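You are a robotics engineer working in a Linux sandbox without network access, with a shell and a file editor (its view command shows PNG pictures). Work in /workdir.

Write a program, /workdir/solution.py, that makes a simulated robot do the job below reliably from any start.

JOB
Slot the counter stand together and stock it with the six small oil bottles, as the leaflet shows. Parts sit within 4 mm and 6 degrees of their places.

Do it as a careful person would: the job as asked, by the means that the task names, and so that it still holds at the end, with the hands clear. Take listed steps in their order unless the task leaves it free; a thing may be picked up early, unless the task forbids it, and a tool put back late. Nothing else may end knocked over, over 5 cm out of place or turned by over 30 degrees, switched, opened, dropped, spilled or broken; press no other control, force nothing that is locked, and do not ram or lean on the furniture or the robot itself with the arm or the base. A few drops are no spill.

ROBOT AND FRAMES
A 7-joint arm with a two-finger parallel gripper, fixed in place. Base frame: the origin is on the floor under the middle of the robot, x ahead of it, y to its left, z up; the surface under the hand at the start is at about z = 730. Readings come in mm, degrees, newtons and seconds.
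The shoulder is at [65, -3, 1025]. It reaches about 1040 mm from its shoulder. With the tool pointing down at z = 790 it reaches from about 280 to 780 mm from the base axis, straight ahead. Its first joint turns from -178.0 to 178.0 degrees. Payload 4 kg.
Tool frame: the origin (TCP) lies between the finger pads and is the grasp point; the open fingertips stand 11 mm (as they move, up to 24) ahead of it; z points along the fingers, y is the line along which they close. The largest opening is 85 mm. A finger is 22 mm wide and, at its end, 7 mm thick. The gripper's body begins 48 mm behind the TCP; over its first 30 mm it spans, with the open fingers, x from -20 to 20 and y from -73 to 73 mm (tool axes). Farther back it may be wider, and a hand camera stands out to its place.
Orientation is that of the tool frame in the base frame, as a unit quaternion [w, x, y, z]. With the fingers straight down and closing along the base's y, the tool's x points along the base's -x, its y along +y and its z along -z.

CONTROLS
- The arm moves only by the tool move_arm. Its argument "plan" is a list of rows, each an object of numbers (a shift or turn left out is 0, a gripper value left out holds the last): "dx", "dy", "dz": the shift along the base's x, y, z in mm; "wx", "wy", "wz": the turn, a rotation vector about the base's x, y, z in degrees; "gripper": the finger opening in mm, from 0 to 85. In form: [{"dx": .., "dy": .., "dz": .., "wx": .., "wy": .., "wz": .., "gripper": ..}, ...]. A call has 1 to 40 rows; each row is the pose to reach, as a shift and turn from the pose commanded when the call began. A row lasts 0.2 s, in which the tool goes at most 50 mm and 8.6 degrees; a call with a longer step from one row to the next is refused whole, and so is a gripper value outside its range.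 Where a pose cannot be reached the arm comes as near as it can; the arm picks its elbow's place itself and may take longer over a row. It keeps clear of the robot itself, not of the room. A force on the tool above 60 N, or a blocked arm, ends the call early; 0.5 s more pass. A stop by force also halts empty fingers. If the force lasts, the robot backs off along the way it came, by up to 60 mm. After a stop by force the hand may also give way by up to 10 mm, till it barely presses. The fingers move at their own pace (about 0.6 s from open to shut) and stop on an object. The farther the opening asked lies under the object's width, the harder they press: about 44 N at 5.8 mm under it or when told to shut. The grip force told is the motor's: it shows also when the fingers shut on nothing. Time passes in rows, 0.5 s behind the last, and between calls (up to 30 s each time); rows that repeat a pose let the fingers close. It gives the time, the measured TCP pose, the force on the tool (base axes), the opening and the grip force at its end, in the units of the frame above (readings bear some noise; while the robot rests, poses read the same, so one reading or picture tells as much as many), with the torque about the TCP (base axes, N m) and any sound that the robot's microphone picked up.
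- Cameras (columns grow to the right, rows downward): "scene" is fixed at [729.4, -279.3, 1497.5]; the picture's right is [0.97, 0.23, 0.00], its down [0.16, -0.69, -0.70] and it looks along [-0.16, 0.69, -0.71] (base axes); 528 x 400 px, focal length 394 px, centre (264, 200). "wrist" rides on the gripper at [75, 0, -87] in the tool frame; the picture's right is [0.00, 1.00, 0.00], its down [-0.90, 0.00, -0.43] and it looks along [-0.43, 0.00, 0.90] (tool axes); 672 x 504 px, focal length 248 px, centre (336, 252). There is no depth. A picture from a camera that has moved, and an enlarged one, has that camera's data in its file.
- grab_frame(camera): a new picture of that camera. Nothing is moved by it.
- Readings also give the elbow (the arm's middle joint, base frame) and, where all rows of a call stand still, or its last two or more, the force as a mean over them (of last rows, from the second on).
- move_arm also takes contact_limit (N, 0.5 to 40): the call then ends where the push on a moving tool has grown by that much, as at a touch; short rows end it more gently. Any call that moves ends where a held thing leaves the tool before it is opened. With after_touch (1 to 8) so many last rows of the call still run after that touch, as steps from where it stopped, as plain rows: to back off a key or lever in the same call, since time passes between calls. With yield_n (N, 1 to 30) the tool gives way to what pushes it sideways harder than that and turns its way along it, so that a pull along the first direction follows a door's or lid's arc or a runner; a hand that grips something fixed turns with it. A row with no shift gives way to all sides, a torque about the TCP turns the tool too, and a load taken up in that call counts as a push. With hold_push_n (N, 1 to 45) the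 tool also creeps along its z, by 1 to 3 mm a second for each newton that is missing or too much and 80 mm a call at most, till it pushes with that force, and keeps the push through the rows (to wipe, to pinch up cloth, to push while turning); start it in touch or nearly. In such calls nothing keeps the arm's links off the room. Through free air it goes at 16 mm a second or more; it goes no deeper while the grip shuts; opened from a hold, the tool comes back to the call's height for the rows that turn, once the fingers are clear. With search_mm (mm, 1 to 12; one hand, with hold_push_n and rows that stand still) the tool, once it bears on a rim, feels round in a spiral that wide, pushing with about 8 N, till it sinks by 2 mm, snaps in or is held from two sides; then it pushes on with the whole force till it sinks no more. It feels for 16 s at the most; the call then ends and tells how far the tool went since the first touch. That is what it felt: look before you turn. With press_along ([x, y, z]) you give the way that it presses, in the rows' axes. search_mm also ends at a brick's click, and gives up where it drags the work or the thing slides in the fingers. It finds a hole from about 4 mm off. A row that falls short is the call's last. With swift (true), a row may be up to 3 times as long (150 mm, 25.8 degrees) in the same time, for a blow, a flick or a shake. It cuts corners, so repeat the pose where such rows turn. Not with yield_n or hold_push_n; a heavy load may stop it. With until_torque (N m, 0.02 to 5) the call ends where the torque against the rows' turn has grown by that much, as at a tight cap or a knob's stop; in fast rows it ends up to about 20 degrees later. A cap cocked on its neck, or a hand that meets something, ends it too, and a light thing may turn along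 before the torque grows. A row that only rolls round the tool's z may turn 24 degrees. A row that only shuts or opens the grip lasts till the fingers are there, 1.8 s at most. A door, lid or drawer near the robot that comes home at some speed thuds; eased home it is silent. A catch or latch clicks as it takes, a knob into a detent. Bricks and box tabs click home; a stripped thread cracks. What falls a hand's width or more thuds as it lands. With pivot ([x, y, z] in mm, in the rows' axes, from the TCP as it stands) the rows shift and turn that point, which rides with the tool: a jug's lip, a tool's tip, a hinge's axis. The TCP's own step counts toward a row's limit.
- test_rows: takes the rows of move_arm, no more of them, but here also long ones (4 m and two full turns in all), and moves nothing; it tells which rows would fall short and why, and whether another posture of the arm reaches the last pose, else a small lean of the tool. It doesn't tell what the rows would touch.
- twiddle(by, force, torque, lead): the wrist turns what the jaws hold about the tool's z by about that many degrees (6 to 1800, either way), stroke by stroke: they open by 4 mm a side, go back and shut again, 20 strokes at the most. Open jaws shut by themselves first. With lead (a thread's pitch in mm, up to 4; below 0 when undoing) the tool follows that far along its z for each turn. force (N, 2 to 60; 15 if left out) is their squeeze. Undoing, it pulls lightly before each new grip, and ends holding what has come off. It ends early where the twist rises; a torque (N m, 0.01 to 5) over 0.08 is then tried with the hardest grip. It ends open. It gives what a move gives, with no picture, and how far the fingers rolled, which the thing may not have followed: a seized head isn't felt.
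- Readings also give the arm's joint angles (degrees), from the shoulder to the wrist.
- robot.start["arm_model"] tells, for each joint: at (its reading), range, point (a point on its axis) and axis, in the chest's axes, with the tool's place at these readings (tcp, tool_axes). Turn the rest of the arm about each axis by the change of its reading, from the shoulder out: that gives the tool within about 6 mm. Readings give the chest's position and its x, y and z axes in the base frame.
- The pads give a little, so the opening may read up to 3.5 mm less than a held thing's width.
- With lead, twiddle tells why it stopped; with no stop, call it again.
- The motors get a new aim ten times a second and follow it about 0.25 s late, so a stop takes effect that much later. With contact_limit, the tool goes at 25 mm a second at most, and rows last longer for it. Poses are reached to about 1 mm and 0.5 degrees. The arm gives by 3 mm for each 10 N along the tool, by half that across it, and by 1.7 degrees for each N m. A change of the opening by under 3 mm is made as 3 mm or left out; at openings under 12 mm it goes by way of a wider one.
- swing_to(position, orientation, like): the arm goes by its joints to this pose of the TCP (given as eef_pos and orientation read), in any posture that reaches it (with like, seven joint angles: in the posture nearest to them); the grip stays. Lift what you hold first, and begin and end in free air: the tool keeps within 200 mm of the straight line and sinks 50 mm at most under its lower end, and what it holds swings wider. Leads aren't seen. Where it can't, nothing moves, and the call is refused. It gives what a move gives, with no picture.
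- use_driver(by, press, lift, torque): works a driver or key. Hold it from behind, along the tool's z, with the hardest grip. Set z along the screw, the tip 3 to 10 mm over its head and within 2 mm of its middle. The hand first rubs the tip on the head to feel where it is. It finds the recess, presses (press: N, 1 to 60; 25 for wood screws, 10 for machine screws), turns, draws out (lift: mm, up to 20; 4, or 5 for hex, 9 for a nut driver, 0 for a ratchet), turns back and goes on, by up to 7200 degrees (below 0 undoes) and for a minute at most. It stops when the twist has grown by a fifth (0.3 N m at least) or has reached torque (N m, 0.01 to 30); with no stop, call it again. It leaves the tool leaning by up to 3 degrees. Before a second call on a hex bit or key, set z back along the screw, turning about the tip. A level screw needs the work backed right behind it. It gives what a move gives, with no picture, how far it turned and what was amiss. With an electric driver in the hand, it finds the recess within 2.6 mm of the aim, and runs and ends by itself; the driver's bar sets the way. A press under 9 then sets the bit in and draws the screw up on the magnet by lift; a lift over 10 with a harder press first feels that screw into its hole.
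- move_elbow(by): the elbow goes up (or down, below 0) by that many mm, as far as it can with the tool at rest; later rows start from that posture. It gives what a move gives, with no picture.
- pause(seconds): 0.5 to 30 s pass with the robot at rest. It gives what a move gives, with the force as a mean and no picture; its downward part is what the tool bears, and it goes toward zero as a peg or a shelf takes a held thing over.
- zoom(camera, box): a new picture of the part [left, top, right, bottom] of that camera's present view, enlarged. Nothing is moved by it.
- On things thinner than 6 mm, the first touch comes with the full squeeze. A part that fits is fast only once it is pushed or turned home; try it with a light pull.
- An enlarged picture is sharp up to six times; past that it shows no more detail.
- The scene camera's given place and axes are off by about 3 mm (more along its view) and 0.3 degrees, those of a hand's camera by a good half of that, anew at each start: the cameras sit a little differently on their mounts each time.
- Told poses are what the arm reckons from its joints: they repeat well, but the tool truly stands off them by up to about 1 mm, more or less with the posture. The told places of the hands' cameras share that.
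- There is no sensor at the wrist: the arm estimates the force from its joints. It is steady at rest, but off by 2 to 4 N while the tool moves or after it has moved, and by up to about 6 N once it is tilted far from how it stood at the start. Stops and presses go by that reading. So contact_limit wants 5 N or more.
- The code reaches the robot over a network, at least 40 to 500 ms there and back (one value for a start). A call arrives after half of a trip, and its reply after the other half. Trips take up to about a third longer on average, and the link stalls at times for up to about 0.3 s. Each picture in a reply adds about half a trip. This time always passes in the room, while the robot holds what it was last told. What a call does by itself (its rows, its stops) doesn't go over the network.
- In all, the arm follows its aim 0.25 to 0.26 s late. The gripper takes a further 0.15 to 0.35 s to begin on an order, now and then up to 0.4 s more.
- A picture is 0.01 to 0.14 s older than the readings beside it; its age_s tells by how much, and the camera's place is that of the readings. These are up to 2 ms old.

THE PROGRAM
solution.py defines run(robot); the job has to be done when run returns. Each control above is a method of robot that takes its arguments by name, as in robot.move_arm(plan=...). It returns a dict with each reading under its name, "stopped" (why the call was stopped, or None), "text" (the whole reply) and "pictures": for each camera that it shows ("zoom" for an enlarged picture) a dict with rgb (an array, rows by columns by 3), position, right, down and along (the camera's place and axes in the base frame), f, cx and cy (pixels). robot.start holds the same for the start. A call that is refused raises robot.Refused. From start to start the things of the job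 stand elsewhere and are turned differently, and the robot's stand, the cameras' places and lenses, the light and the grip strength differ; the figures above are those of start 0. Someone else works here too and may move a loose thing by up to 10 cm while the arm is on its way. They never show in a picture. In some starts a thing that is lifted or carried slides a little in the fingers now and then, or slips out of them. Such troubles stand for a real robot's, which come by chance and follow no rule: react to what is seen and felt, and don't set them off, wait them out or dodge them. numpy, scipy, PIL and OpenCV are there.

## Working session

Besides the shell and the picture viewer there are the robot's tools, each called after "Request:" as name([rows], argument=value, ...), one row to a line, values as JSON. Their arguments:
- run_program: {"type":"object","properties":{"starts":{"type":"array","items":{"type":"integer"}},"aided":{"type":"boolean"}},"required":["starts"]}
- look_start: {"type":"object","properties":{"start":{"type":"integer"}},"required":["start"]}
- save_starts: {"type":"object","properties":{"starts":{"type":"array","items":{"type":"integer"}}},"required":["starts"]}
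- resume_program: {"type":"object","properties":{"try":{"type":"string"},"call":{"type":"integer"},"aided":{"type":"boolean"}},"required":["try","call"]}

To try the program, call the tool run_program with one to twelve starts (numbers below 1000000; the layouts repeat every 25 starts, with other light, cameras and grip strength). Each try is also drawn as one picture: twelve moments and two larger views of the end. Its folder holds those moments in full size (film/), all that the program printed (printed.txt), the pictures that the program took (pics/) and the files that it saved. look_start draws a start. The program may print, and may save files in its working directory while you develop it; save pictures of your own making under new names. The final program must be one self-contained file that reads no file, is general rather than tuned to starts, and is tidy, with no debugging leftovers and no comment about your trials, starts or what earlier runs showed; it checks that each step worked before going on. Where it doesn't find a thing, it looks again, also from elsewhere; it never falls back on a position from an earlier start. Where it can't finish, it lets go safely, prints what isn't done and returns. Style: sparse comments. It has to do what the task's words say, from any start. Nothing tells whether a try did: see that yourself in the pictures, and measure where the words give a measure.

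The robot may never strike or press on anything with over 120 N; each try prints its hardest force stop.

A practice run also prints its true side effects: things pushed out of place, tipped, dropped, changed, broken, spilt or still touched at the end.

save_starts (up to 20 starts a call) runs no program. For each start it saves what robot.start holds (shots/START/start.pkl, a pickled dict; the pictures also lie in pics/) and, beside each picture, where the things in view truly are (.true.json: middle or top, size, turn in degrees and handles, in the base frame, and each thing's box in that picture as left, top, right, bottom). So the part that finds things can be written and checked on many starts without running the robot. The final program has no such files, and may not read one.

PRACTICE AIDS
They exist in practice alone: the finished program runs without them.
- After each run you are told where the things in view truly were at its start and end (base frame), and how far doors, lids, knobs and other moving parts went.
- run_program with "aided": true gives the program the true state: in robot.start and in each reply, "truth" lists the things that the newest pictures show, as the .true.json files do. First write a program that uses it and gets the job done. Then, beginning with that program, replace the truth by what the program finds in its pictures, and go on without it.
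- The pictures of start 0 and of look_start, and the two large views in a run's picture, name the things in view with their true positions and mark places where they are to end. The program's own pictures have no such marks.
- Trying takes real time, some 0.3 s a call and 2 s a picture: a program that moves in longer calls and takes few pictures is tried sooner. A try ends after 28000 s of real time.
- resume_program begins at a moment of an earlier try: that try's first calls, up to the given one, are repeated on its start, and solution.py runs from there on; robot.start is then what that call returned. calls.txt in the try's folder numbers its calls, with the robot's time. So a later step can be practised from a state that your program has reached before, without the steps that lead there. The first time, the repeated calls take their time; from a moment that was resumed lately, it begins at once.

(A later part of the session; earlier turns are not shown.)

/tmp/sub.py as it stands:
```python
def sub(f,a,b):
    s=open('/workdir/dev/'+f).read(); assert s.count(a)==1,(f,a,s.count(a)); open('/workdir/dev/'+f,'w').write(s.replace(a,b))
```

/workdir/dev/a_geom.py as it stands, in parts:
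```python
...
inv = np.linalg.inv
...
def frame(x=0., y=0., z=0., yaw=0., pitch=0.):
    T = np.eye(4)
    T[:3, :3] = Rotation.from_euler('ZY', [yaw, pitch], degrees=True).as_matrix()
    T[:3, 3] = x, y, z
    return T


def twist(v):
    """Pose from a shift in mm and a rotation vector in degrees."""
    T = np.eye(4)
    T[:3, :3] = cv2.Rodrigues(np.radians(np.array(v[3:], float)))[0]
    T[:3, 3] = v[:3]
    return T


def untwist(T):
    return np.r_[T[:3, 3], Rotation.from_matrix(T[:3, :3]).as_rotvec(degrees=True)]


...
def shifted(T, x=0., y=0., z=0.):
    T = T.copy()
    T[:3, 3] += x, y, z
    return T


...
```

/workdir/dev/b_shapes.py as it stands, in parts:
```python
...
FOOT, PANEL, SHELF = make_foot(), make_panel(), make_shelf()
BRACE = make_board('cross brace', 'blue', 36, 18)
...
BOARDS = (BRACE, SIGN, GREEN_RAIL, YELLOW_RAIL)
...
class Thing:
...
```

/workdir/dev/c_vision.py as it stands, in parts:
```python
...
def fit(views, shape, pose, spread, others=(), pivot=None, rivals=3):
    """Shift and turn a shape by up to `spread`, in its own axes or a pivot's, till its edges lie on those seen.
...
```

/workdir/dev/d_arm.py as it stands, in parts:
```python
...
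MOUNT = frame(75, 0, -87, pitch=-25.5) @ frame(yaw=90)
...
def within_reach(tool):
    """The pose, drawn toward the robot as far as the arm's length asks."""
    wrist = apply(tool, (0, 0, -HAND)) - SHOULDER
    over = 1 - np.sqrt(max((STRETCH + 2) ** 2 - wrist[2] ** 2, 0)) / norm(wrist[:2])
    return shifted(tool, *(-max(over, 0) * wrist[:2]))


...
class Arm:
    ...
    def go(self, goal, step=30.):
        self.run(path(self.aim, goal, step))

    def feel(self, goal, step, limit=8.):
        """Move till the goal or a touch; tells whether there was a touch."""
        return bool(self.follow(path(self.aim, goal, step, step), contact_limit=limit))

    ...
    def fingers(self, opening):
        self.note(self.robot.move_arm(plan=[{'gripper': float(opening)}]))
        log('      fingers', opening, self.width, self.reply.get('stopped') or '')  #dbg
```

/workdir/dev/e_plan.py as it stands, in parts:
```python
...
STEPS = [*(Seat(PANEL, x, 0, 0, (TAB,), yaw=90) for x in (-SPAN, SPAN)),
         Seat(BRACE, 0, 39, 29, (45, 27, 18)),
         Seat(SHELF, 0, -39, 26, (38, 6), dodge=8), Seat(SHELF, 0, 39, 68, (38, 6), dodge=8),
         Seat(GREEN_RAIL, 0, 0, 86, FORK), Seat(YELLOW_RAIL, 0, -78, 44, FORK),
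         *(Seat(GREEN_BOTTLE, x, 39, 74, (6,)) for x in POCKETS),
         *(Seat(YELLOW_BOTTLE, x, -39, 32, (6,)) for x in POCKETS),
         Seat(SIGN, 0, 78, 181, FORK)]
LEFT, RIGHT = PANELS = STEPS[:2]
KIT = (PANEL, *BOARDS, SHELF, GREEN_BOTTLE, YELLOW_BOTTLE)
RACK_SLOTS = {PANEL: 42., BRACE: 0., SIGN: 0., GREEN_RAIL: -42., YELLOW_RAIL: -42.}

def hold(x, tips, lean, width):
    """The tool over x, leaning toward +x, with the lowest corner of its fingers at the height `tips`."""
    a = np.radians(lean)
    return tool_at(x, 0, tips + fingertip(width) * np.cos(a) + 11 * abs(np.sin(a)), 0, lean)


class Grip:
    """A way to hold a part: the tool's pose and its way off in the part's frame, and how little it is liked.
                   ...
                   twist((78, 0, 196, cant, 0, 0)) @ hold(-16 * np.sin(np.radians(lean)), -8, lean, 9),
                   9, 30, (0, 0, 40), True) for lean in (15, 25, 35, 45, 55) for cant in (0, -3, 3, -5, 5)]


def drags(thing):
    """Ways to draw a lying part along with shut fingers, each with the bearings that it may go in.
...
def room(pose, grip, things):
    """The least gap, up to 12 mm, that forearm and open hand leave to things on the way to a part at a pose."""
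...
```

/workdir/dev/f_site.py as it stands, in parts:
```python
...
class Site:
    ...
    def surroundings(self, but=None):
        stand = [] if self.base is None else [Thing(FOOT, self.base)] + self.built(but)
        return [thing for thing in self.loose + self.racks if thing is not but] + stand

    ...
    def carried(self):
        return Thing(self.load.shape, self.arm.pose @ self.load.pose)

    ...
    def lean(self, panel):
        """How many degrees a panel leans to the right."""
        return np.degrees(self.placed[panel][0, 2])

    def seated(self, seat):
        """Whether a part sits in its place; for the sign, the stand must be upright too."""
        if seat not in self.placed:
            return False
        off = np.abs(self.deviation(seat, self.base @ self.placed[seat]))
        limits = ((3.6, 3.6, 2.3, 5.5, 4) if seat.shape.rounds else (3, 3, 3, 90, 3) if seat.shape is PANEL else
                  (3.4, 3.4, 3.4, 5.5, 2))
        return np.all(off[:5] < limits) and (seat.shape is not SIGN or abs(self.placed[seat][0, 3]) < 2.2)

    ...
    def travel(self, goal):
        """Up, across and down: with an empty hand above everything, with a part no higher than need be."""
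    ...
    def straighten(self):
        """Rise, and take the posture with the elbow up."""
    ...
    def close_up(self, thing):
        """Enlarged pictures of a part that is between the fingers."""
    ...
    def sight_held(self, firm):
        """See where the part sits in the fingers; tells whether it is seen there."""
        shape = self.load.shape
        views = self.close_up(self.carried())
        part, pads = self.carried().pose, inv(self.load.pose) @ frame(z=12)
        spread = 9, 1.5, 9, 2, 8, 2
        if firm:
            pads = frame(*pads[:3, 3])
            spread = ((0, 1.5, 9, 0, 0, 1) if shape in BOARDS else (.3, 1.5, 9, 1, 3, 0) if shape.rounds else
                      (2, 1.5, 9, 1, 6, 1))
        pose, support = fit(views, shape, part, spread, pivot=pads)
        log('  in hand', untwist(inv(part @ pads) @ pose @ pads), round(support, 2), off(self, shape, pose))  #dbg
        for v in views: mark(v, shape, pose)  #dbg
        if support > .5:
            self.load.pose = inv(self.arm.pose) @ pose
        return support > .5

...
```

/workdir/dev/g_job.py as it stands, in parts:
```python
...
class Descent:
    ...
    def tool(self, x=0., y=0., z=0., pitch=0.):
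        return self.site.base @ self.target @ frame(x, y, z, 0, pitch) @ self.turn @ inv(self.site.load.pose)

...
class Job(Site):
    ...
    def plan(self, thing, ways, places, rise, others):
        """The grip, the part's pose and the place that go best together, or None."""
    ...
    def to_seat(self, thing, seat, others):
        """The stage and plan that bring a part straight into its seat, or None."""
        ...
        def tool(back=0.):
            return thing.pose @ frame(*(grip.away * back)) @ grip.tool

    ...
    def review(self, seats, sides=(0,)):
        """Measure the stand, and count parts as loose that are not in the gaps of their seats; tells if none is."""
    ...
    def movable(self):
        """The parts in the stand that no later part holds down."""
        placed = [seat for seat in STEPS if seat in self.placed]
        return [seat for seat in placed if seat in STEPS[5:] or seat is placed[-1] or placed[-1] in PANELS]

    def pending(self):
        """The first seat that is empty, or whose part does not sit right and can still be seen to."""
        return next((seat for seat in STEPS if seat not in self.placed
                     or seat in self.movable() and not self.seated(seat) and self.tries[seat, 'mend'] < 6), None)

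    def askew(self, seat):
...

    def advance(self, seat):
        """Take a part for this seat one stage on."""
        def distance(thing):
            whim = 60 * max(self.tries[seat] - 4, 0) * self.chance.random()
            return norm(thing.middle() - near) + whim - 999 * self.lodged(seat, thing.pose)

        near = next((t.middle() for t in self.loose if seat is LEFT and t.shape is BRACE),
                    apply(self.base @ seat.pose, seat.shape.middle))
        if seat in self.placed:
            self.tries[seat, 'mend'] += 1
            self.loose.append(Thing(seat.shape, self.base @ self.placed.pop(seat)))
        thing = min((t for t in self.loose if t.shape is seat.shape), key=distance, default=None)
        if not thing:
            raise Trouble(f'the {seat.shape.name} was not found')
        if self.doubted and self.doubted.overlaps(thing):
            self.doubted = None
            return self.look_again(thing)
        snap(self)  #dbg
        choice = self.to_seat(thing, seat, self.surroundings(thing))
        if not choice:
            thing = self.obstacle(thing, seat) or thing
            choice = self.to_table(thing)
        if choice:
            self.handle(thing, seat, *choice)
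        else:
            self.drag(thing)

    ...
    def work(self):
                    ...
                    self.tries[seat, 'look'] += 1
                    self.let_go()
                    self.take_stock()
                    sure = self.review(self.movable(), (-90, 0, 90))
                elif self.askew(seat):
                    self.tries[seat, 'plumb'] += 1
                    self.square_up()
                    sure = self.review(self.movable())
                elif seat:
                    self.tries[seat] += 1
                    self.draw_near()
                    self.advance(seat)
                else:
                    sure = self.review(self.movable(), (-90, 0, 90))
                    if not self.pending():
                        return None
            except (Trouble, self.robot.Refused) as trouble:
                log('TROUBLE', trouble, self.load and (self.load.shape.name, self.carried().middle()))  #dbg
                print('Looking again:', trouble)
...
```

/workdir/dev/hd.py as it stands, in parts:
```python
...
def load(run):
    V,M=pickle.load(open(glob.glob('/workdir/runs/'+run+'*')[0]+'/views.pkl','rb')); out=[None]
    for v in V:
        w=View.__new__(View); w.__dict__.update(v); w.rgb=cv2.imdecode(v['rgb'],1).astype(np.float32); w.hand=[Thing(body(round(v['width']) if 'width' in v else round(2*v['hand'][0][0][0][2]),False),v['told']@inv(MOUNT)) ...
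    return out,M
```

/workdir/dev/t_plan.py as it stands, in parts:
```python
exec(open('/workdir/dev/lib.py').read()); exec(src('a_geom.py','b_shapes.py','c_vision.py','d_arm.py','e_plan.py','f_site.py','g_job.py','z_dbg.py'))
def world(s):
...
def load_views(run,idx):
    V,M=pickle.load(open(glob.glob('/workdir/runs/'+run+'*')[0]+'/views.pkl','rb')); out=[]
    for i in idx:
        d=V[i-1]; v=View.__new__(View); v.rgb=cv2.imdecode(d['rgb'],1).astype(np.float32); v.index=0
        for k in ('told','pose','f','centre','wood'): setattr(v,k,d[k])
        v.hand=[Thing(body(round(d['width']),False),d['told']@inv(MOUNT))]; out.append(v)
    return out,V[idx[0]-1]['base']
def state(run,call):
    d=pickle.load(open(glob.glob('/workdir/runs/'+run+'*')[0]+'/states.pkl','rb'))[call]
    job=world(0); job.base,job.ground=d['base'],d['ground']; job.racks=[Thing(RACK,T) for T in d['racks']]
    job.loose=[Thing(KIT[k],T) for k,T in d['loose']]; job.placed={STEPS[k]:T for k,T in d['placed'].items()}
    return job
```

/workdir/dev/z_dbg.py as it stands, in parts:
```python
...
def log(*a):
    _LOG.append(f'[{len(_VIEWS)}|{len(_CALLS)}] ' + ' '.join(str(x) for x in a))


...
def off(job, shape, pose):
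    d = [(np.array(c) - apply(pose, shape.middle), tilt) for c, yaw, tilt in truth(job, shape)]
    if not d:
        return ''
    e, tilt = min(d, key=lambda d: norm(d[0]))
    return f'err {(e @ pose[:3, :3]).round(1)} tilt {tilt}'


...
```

View /tmp/m.png

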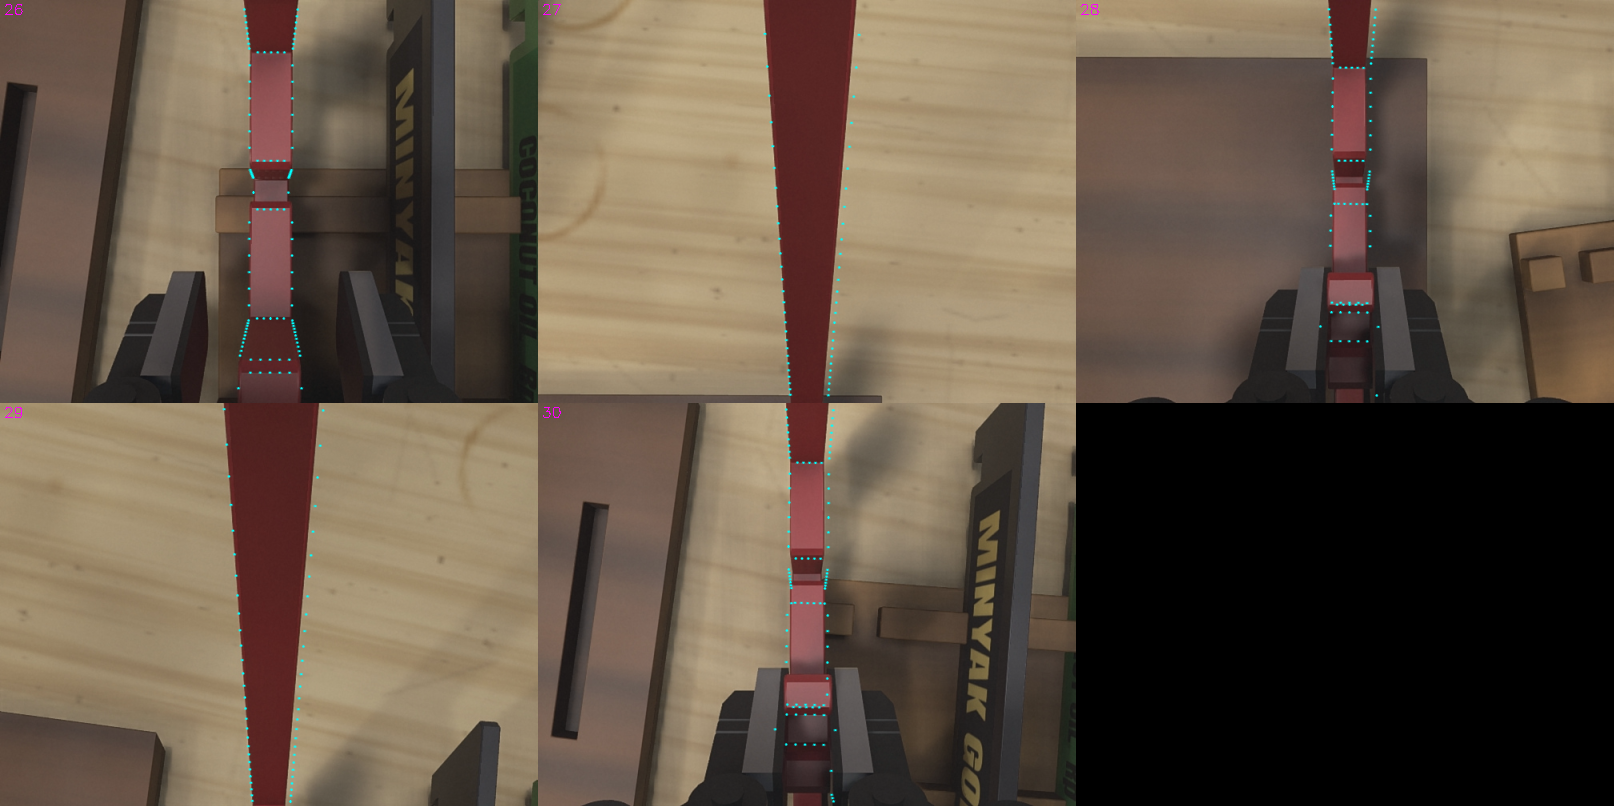

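```bash
cd /workdir; cat > /tmp/t1.py <<'E'
__name__='x'
exec(open('/workdir/dev/t_plan.py').read())
V,M=pickle.load(open('/workdir/runs/051_start110/views.pkl','rb'))
for idx in ((27,28),(29,30)):
    views,base=load_views('051_start110',idx); g=V[idx[0]-1]['grip']; tool=views[0].told@inv(MOUNT)
    part=tool@g; pads=frame(*(inv(g)@frame(z=12))[:3,3])
    for spread,r in (((2,1.5,9,1,6,1),3),((4,1.5,20,1,15,1),3),((4,1.5,20,1,15,1),8),((6,1.5,25,1,25,1),8),((6,1.5,25,1,25,1),16)):
        t0=time.time(); pose,s=fit(views,PANEL,part,spread,pivot=pads,rivals=r)
        print(spread,r,untwist(inv(part@pads)@pose@pads).round(1),round(s,2),round(time.time()-t0,1))
E
python /tmp/t1.py; sed -n 60,149p dev/c_vision.py
```

```text
(2, 1.5, 9, 1, 6, 1) 3 [ 0.9 -0.2 -6.8 -0.1  8.7 -0.3] 0.48 0.1
(4, 1.5, 20, 1, 15, 1) 3 [  4.9   0.2 -25.    0.2   5.9  -0. ] 0.92 0.0
(4, 1.5, 20, 1, 15, 1) 8 [  4.9   0.2 -25.    0.2   5.9  -0. ] 0.92 0.1
(6, 1.5, 25, 1, 25, 1) 8 [  4.9   0.2 -25.    0.2   6.   -0. ] 0.92 0.1
(6, 1.5, 25, 1, 25, 1) 16 [  4.9   0.2 -25.    0.2   6.   -0. ] 0.92 0.1
(2, 1.5, 9, 1, 6, 1) 3 [ 1.   0.  -4.9 -0.1  8.9 -0.5] 0.48 0.0
(4, 1.5, 20, 1, 15, 1) 3 [  4.8  -0.2 -22.    0.2   6.2   0.2] 0.98 0.0
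(4, 1.5, 20, 1, 15, 1) 8 [  4.8  -0.2 -22.    0.2   6.2   0.2] 0.98 0.1
(6, 1.5, 25, 1, 25, 1) 8 [ 1.   0.2 -4.7 -0.1  9.  -0.6] 0.44 0.0
(6, 1.5, 25, 1, 25, 1) 16 [ 1.   0.2 -4.7 -0.1  9.  -0.6] 0.44 0.1
        """How far each pixel sees past known things; not at all where one of this colour shows."""
        patches = []
        for thing in things:
            for box in thing.shape.boxes:
                points = apply(thing.pose, corners(box))
                near = norm(points - self.pose[:3, 3], axis=1).min() * (thing.shape.colour != colour)
                patches.append((near, self.project(points).clip(-9999, 9999).round().astype(np.int32)))
        depth = np.full(self.rgb.shape[:2], 9999, np.float32)
        for near, outline in sorted(patches, key=lambda patch: -patch[0]):
            cv2.fillConvexPoly(depth, cv2.convexHull(outline), float(near))
        return cv2.erode(depth, np.ones((3, 3), np.uint8))


def hidden(points, eye, pose, boxes, grow):
    """Which points the boxes of a body at `pose` hide from the eye."""
    T = inv(pose)
    p = apply(T, points)[:, None]
    d = apply(T, eye) - p
    d[np.abs(d) < 1e-9] = 1e-9
    a, b = (boxes[:, 0::2] - grow - p) / d, (boxes[:, 1::2] + grow - p) / d
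    enter, leave = np.minimum(a, b).max(2), np.maximum(a, b).min(2)
    return ((enter < leave) & (leave > 0) & (enter < 1)).any(1)


def limbs(shape, eye):
    """The edges along which the round stretches of a shape meet the eye."""
    out = []
    for radius, low, high in shape.rounds:
        if norm(eye[:2]) > 1.3 * radius:
            for way in (1, -1):
                a = np.arctan2(eye[1], eye[0]) + way * np.arccos(radius / norm(eye[:2]))
                n = np.array([np.cos(a), np.sin(a), 0.])
                ahead = .3 * way * np.array([n[1], -n[0], 0.])
                out += edge(n * radius + (0, 0, low), n * radius + (0, 0, high), n + ahead, n - ahead, 2.)
    return out


class Edges:
    """The edges of a shape that a view should show, with the peaks of contrast found across each."""

    def __init__(self, view, shape, pose, reach, others=()):
        self.view = view
        eye = apply(inv(pose), view.pose[:3, 3])
        points, tangents, n1, n2, colours = shape.points, shape.tangents, shape.n1, shape.n2, shape.colours
        extra = limbs(shape, eye)
        if extra:
            points, tangents, n1, n2 = (np.vstack([a, b]) for a, b in zip((points, tangents, n1, n2), zip(*extra)))
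            colours = np.full(len(points), shape.colour)
        distance = norm(eye - points, axis=1)
        f1, f2 = ((n * (eye - points)).sum(1) / distance for n in (n1, n2))
        world = apply(pose, points)
        pixels = view.project(world)
        keep = (np.maximum(f1, f2) > .03) & view.shows(pixels, 4)
        keep[keep] = ~hidden(points[keep], eye, np.eye(4), shape.boxes, -1.3)
        for thing in [*view.hand, *others]:
            keep[keep] = ~hidden(world[keep], view.pose[:3, 3], thing.pose, thing.shape.boxes, .3)
        self.points, self.pixels, self.scale = points[keep], pixels[keep], view.f / distance[keep]
        self.count = len(self.points)
        if not self.count:
            return
        along = view.project(apply(pose, self.points + tangents[keep] * .1)) - self.pixels
        along /= norm(along, axis=1)[:, None] + 1e-9
        self.normals = along[:, ::-1] * (1, -1)
        front = np.where((f1 > f2)[:, None], n2, n1) + .01 * (n1 + n2)
        outward = view.project(apply(pose, self.points + front[keep] * .1)) - self.pixels
        self.normals *= np.where((outward * self.normals).sum(1) < 0, -1, 1)[:, None]
        self.outline = np.minimum(f1, f2)[keep] < 0
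        half = int(min(200, reach * self.scale.max() + 8))
        lines = self.pixels[:, None] + np.arange(-half, half + 1)[:, None] * self.normals[:, None]
        rgb = 0
        for t in (-2, -1, 0, 1, 2):
            at = (lines + t * along[:, None]).astype(np.float32)
            rgb += cv2.remap(view.rgb, at[..., 0], at[..., 1], cv2.INTER_LINEAR, borderMode=cv2.BORDER_REPLICATE) / 5
        slope = norm(ndimage.gaussian_filter1d(rgb, 1.1, axis=1, order=1), axis=2) * view.shows(lines)
        own = np.zeros_like(slope)
        for colour in np.unique(colours[keep]):
            rows = colours[keep] == colour
            own[rows] = likeness(rgb[rows], colour, view.wood)
        within, beyond = np.maximum(np.roll(own, 2, axis=1), np.roll(own, 4, axis=1)), np.roll(own, -3, axis=1)
        within = np.where(self.outline[:, None], within * (1 - .4 * beyond), np.maximum(within, beyond))
        before, after = np.roll(slope, 1, axis=1), np.roll(slope, -1, axis=1)
        merit = slope ** 2 / (slope ** 2 + (1 + .025 * rgb.mean(2)) ** 2) * (.25 + .75 * within)
        merit *= (slope > before) & (slope >= after)
        merit[:, [0, 1, 2, 3, -3, -2, -1]] = 0
        place = np.arange(-half, half + 1) + .5 * (before - after) / np.minimum(before - 2 * slope + after, -1e-6)
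        best = np.argsort(-merit, axis=1)[:, :8]
        self.peaks, self.merit = (np.take_along_axis(a, best, 1) for a in (place.clip(-half, half), merit))

    def offsets(self, pose, camera=None):
        """How far each sample moves across its edge, in pixels."""
```

```bash
cd /workdir; python - <<'E'
exec(open('/tmp/sub.py').read())
sub('f_site.py',"""        shape = self.load.shape
        views = self.close_up(self.carried())
        part, pads = self.carried().pose, inv(self.load.pose) @ frame(z=12)
        spread = 9, 1.5, 9, 2, 8, 2
        if firm:
            pads = frame(*pads[:3, 3])
            spread = ((0, 1.5, 9, 0, 0, 1) if shape in BOARDS else (.3, 1.5, 9, 1, 3, 0) if shape.rounds else
                      (2, 1.5, 9, 1, 6, 1))
        pose, support = fit(views, shape, part, spread, pivot=pads)
        log('  in hand', untwist(inv(part @ pads) @ pose @ pads), round(support, 2), off(self, shape, pose))  #dbg
""","""        shape, pose, support = self.load.shape, None, -1.
        views = self.close_up(self.carried())
        spread = ((9, 1.5, 9, 2, 8, 2) if not firm else (0, 1.5, 9, 0, 0, 1) if shape in BOARDS else
                  (.3, 1.5, 9, 1, 3, 0) if shape.rounds else (2, 1.5, 9, 1, 6, 1))
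        for slid in (0, 12, 24):
            part = shifted(self.carried().pose, z=-slid)
            pads = inv(part) @ self.arm.pose @ frame(z=12)
            found = fit(views, shape, part, spread, pivot=frame(*pads[:3, 3]) if firm else pads)
            if found[1] > support + .2 and (found[1] > .7 or not slid):
                pose, support = found
                log('  in hand', untwist(inv(self.carried().pose) @ pose), round(support, 2), slid, off(self, shape, pose))  #dbg
""")
E
python - <<'E'
import re,glob,collections
import numpy as np
D=collections.defaultdict(list)
for f in sorted(glob.glob('/workdir/runs/0[45]*/log.txt')):
    if not re.search(r'runs/0(4[23]|51)',f): continue
    for l in open(f):
        m=re.search(r'sits ([a-z ]+) \[([^\]]*)\] ([\d.]+)',l)
        if m and float(m[3])>.4: D[m[1]].append([float(x) for x in m[2].split()])
np.set_printoptions(suppress=True,linewidth=150)
for n,a in D.items():
    a=np.array(a); print(n,len(a),*[np.percentile(a[:,k],[0,2,50,98,100]).round(1) for k in (0,1,2,4)])
E
cat > /tmp/t2.py <<'E'
__name__='x'
exec(open('/workdir/dev/t_plan.py').read())
for s in (0,2,4,9,13,14,15,17):
    out=[]
    for seat in STEPS[5:]:
        job=world(s); job.loose=[]; job.placed={q:q.pose for q in STEPS if q is not seat}
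        th=Thing(seat.shape,shifted(job.base@seat.pose,z=2.5)); job.loose=[th]
        c=job.to_seat(th,seat,job.surroundings(th)); out.append(c and f'{c[0][0]}{lean(c[1].tool)}')
    print(s,*out)
E
python /tmp/t2.py
```

```text
side panel 679 [-0.8 -0.6 -0.3  1.7  3.1] [-0.7 -0.4  0.   0.5  0.8] [-0.9 -0.6  0.1  0.8  1.1] [-0.4 -0.2  0.1  0.3  1.2]
cross brace 108 [-1.6 -1.2 -0.   0.5  0.6] [-0.6 -0.4 -0.   2.7  3.2] [-4.6  0.6  1.4  2.7  3.6] [-0.9 -0.5  0.   0.5  0.7]
shelf 509 [-2.  -0.6  0.   0.9  1.2] [-1.1 -0.9 -0.3  3.   3.6] [-1.1 -0.9  0.1  3.4  4.8] [-2.5 -1.7  0.   0.6  1.1]
green rail 201 [-0.9 -0.5  0.2  1.2  1.3] [-1.  -0.5 -0.1  3.4  3.6] [-0.9 -0.6 -0.1  1.8  1.9] [-0.8 -0.6  0.1  1.   1.1]
yellow rail 183 [-0.5 -0.5 -0.   0.7  0.9] [-1.  -0.9 -0.6  3.1  3.4] [-0.8 -0.6  0.   1.1  3. ] [-1.9 -0.9 -0.1  0.6  1. ]
green bottle 435 [-2.2 -1.   0.1  1.8  1.9] [-0.8  0.   1.6  5.5  6.7] [-4.1 -3.2  0.   1.7  2.3] [-0.7 -0.4  0.   0.4  0.4]
yellow bottle 257 [-1.9 -1.8 -0.1  1.   1.3] [-1.2 -0.7  0.5  3.8  4.9] [-3.1 -2.7  0.   1.2  1.7] [-0.5 -0.3 -0.   0.2  0.4]
sign board 36 [-0.9 -0.7  0.3  1.8  1.8] [-0.   0.1  0.7  4.4  4.5] [-0.8 -0.7 -0.1  0.6  0.6] [-0.3 -0.3 -0.   0.2  0.2]
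0 None None l15 l15 l15 l15 l15 l15 l16
2 None None l15 l15 l15 l15 l15 l15 l16
4 None None l15 l15 l15 l15 l15 l15 l16
9 None None l15 l15 l15 l15 l15 l15 l16
13 None None l15 l15 l15 l15 l15 l15 l16
14 None None l15 l15 l15 l15 l15 l15 l16
15 None None l15 l15 l15 l15 l15 l15 l16
17 None None l15 l15 l15 l15 l15 l15 l16
```

```bash
cd /workdir; python - <<'E'
exec(open('/tmp/sub.py').read())
sub('f_site.py',"""        limits = ((3.6, 3.6, 2.3, 5.5, 4) if seat.shape.rounds else (3, 3, 3, 90, 3) if seat.shape is PANEL else
                  (3.4, 3.4, 3.4, 5.5, 2))
""","""        limits = (3, 3, 3, 90, 3) if seat in PANELS else (3.5, 3.5, 3.4 if seat.shape in (BRACE, SHELF) else 2.3, 5.5, 2)
""")
sub('e_plan.py',"""LEFT, RIGHT = PANELS = STEPS[:2]
""","""LEFT, RIGHT = PANELS = STEPS[:2]
RAILS = STEPS[5:7]
""")
sub('e_plan.py',"""for cant in (0, -3, 3, -5, 5)]
""","""for cant in (0, -3, 3, -5, 5)]
RAIL_PRESSES = [Grip(abs(cant) / 12, twist((0, y, 28, 0, cant, 0)) @ frame(yaw=90) @ hold(0, 0, 0, 0), 0, 0, (0, 0, 60))
                for y in (-6, 6) for cant in (0, -12, 12, -24, 24)]
""")
sub('g_job.py',"""    def pending(self):
        \"\"\"The first seat that is empty, or whose part does not sit right and can still be seen to.\"\"\"
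        return next((seat for seat in STEPS if seat not in self.placed
                     or seat in self.movable() and not self.seated(seat) and self.tries[seat, 'mend'] < 6), None)
""","""    def boxed_in(self, seat):
        \"\"\"Whether this is a rail that the bottles leave no room to grip.\"\"\"
        return seat in RAILS and seat in self.placed and any(other.shape.rounds for other in self.placed)

    def pending(self):
        \"\"\"The next seat that is empty, or whose part does not sit right and can still be seen to.\"\"\"
        seats = [seat for seat in STEPS if seat not in self.placed
                 or seat in self.movable() and not self.seated(seat) and self.tries[seat, 'mend'] < 6]
        return min(seats, key=self.boxed_in, default=None)
""")
sub('g_job.py',"""    def advance(self, seat):
""","""    def press_home(self, seat):
        \"\"\"Press a rail that has ridden up back down, with shut fingers.\"\"\"
        arm, thing = self.arm, Thing(seat.shape, self.base @ self.placed[seat])
        best = self.plan(thing, RAIL_PRESSES, None, 0, self.surroundings(seat))
        if not best:
            return
        tool = best[1] @ best[0].tool
        self.straighten()
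        arm.fingers(0)
        self.travel(within_reach(shifted(tool, z=60)))
        if not arm.feel(shifted(tool, z=8), 5, 6):
            arm.feel(shifted(tool, z=-16), 1.5, 25)
            log('  pressed home', (arm.pose - tool)[:3, 3], arm.force)  #dbg
        arm.go(shifted(arm.aim, z=60), 9)

    def advance(self, seat):
""")
sub('g_job.py',"""                elif seat:
                    self.tries[seat] += 1
""","""                elif self.boxed_in(seat):
                    self.tries[seat, 'mend'] += 2
                    self.press_home(seat)
                    sure = self.review(self.movable())
                elif seat:
                    self.tries[seat] += 1
""")
E
awk 'length>120 && !/#dbg/ {print FILENAME": "$0}' dev/[a-g]_*.py
python - <<'E'
import re,glob,collections
import numpy as np
D=collections.defaultdict(list)
for f in sorted(glob.glob('/workdir/runs/051*/log.txt')):
    for l in open(f):
        m=re.search(r'sits ([a-z ]+) \[([^\]]*)\] ([\d.]+)',l)
        if m and float(m[3])>.4: D[m[1]].append([float(x) for x in m[2].split()])
np.set_printoptions(suppress=True,linewidth=150)
for n,a in D.items():
    a=np.array(a); print(n,len(a),*[np.percentile(a[:,k],[0,50,100]).round(1) for k in (0,1,2,3,4)])
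E
cat > /tmp/t2.py <<'E'
__name__='x'
exec(open('/workdir/dev/t_plan.py').read())
for s in list(range(18))+[23]:
    out=[]
    for seat in RAILS:
        job=world(s) if s<23 else state('047_start23',691); job.loose=[]; job.placed={q:q.pose for q in STEPS}
        th=Thing(seat.shape,shifted(job.base@seat.pose,z=2.5))
        c=job.plan(th,RAIL_PRESSES,None,0,job.surroundings(seat)); out.append(c and f'{lean(c[0].tool)}/{room(c[1],c[0],job.surroundings(seat)):.0f}/y{(inv(job.base@seat.pose)@c[1]@c[0].tool)[1,3]:.0f}')
    print(s,*out,end=' | ')
E
python /tmp/t2.py
```

```text
dev/f_site.py:         limits = (3, 3, 3, 90, 3) if seat in PANELS else (3.5, 3.5, 3.4 if seat.shape in (BRACE, SHELF) else 2.3, 5.5, 2)
side panel 221 [-0.6 -0.3  0. ] [-0.7  0.   0.8] [-0.9  0.2  1.1] [-1.7  0.1  1.8] [-0.3  0.1  0.4]
cross brace 35 [-0.7 -0.1  0.5] [-0.5 -0.   0.2] [0.6 1.5 2.8] [-0.1  0.8  1.7] [-0.5  0.1  0.6]
shelf 171 [-1.5  0.   1. ] [-1.  -0.4  0.2] [-0.8  0.2  4.6] [-1.6  0.4  2. ] [-2.2  0.1  0.7]
green rail 68 [-0.9  0.2  1.2] [-1.  -0.1  0.4] [-0.9 -0.1  1.9] [-0.2  0.1  0.5] [-0.6  0.1  1.1]
yellow rail 62 [-0.5  0.   0.9] [-0.9 -0.6 -0.1] [-0.8  0.3  3. ] [-0.6 -0.2  0.3] [-1.9  0.1  1. ]
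green bottle 147 [-1.   0.2  1.5] [0.4 1.6 3. ] [-1.   0.   1.6] [0.4 0.7 1.2] [-0.4  0.   0.4]
yellow bottle 84 [-1.5 -0.   0.9] [-1.2  0.5  1.6] [-1.  0.  1.] [-0.   0.2  0.5] [-0.4 -0.   0.4]
sign board 12 [0.  0.4 1.8] [-0.   0.8  1.2] [-0.5 -0.1  0.6] [0.5 0.8 1.3] [-0.2 -0.   0.2]
0 None 0/7/y-6 | 1 24/4/y-6 0/7/y-6 | 2 24/4/y-6 0/7/y-6 | 3 0/4/y-6 0/7/y-6 | 4 0/4/y-6 0/7/y-6 | 5 12/4/y-6 0/7/y-6 | 6 24/4/y-6 0/7/y-6 | 7 12/4/y-6 0/7/y-6 | 8 12/4/y-6 0/7/y-6 | 9 24/4/y-6 0/7/y-6 | 10 12/4/y-6 0/7/y-6 | 11 24/4/y-6 0/7/y-6 | 12 0/4/y-6 0/7/y-6 | 13 0/4/y-6 0/7/y-6 | 14 24/4/y-6 0/7/y-6 | 15 0/4/y-6 0/7/y-6 | 16 12/4/y-6 0/7/y-6 | 17 0/4/y-6 0/7/y-6 | 23 0/4/y-6 0/7/y-6 | 
```

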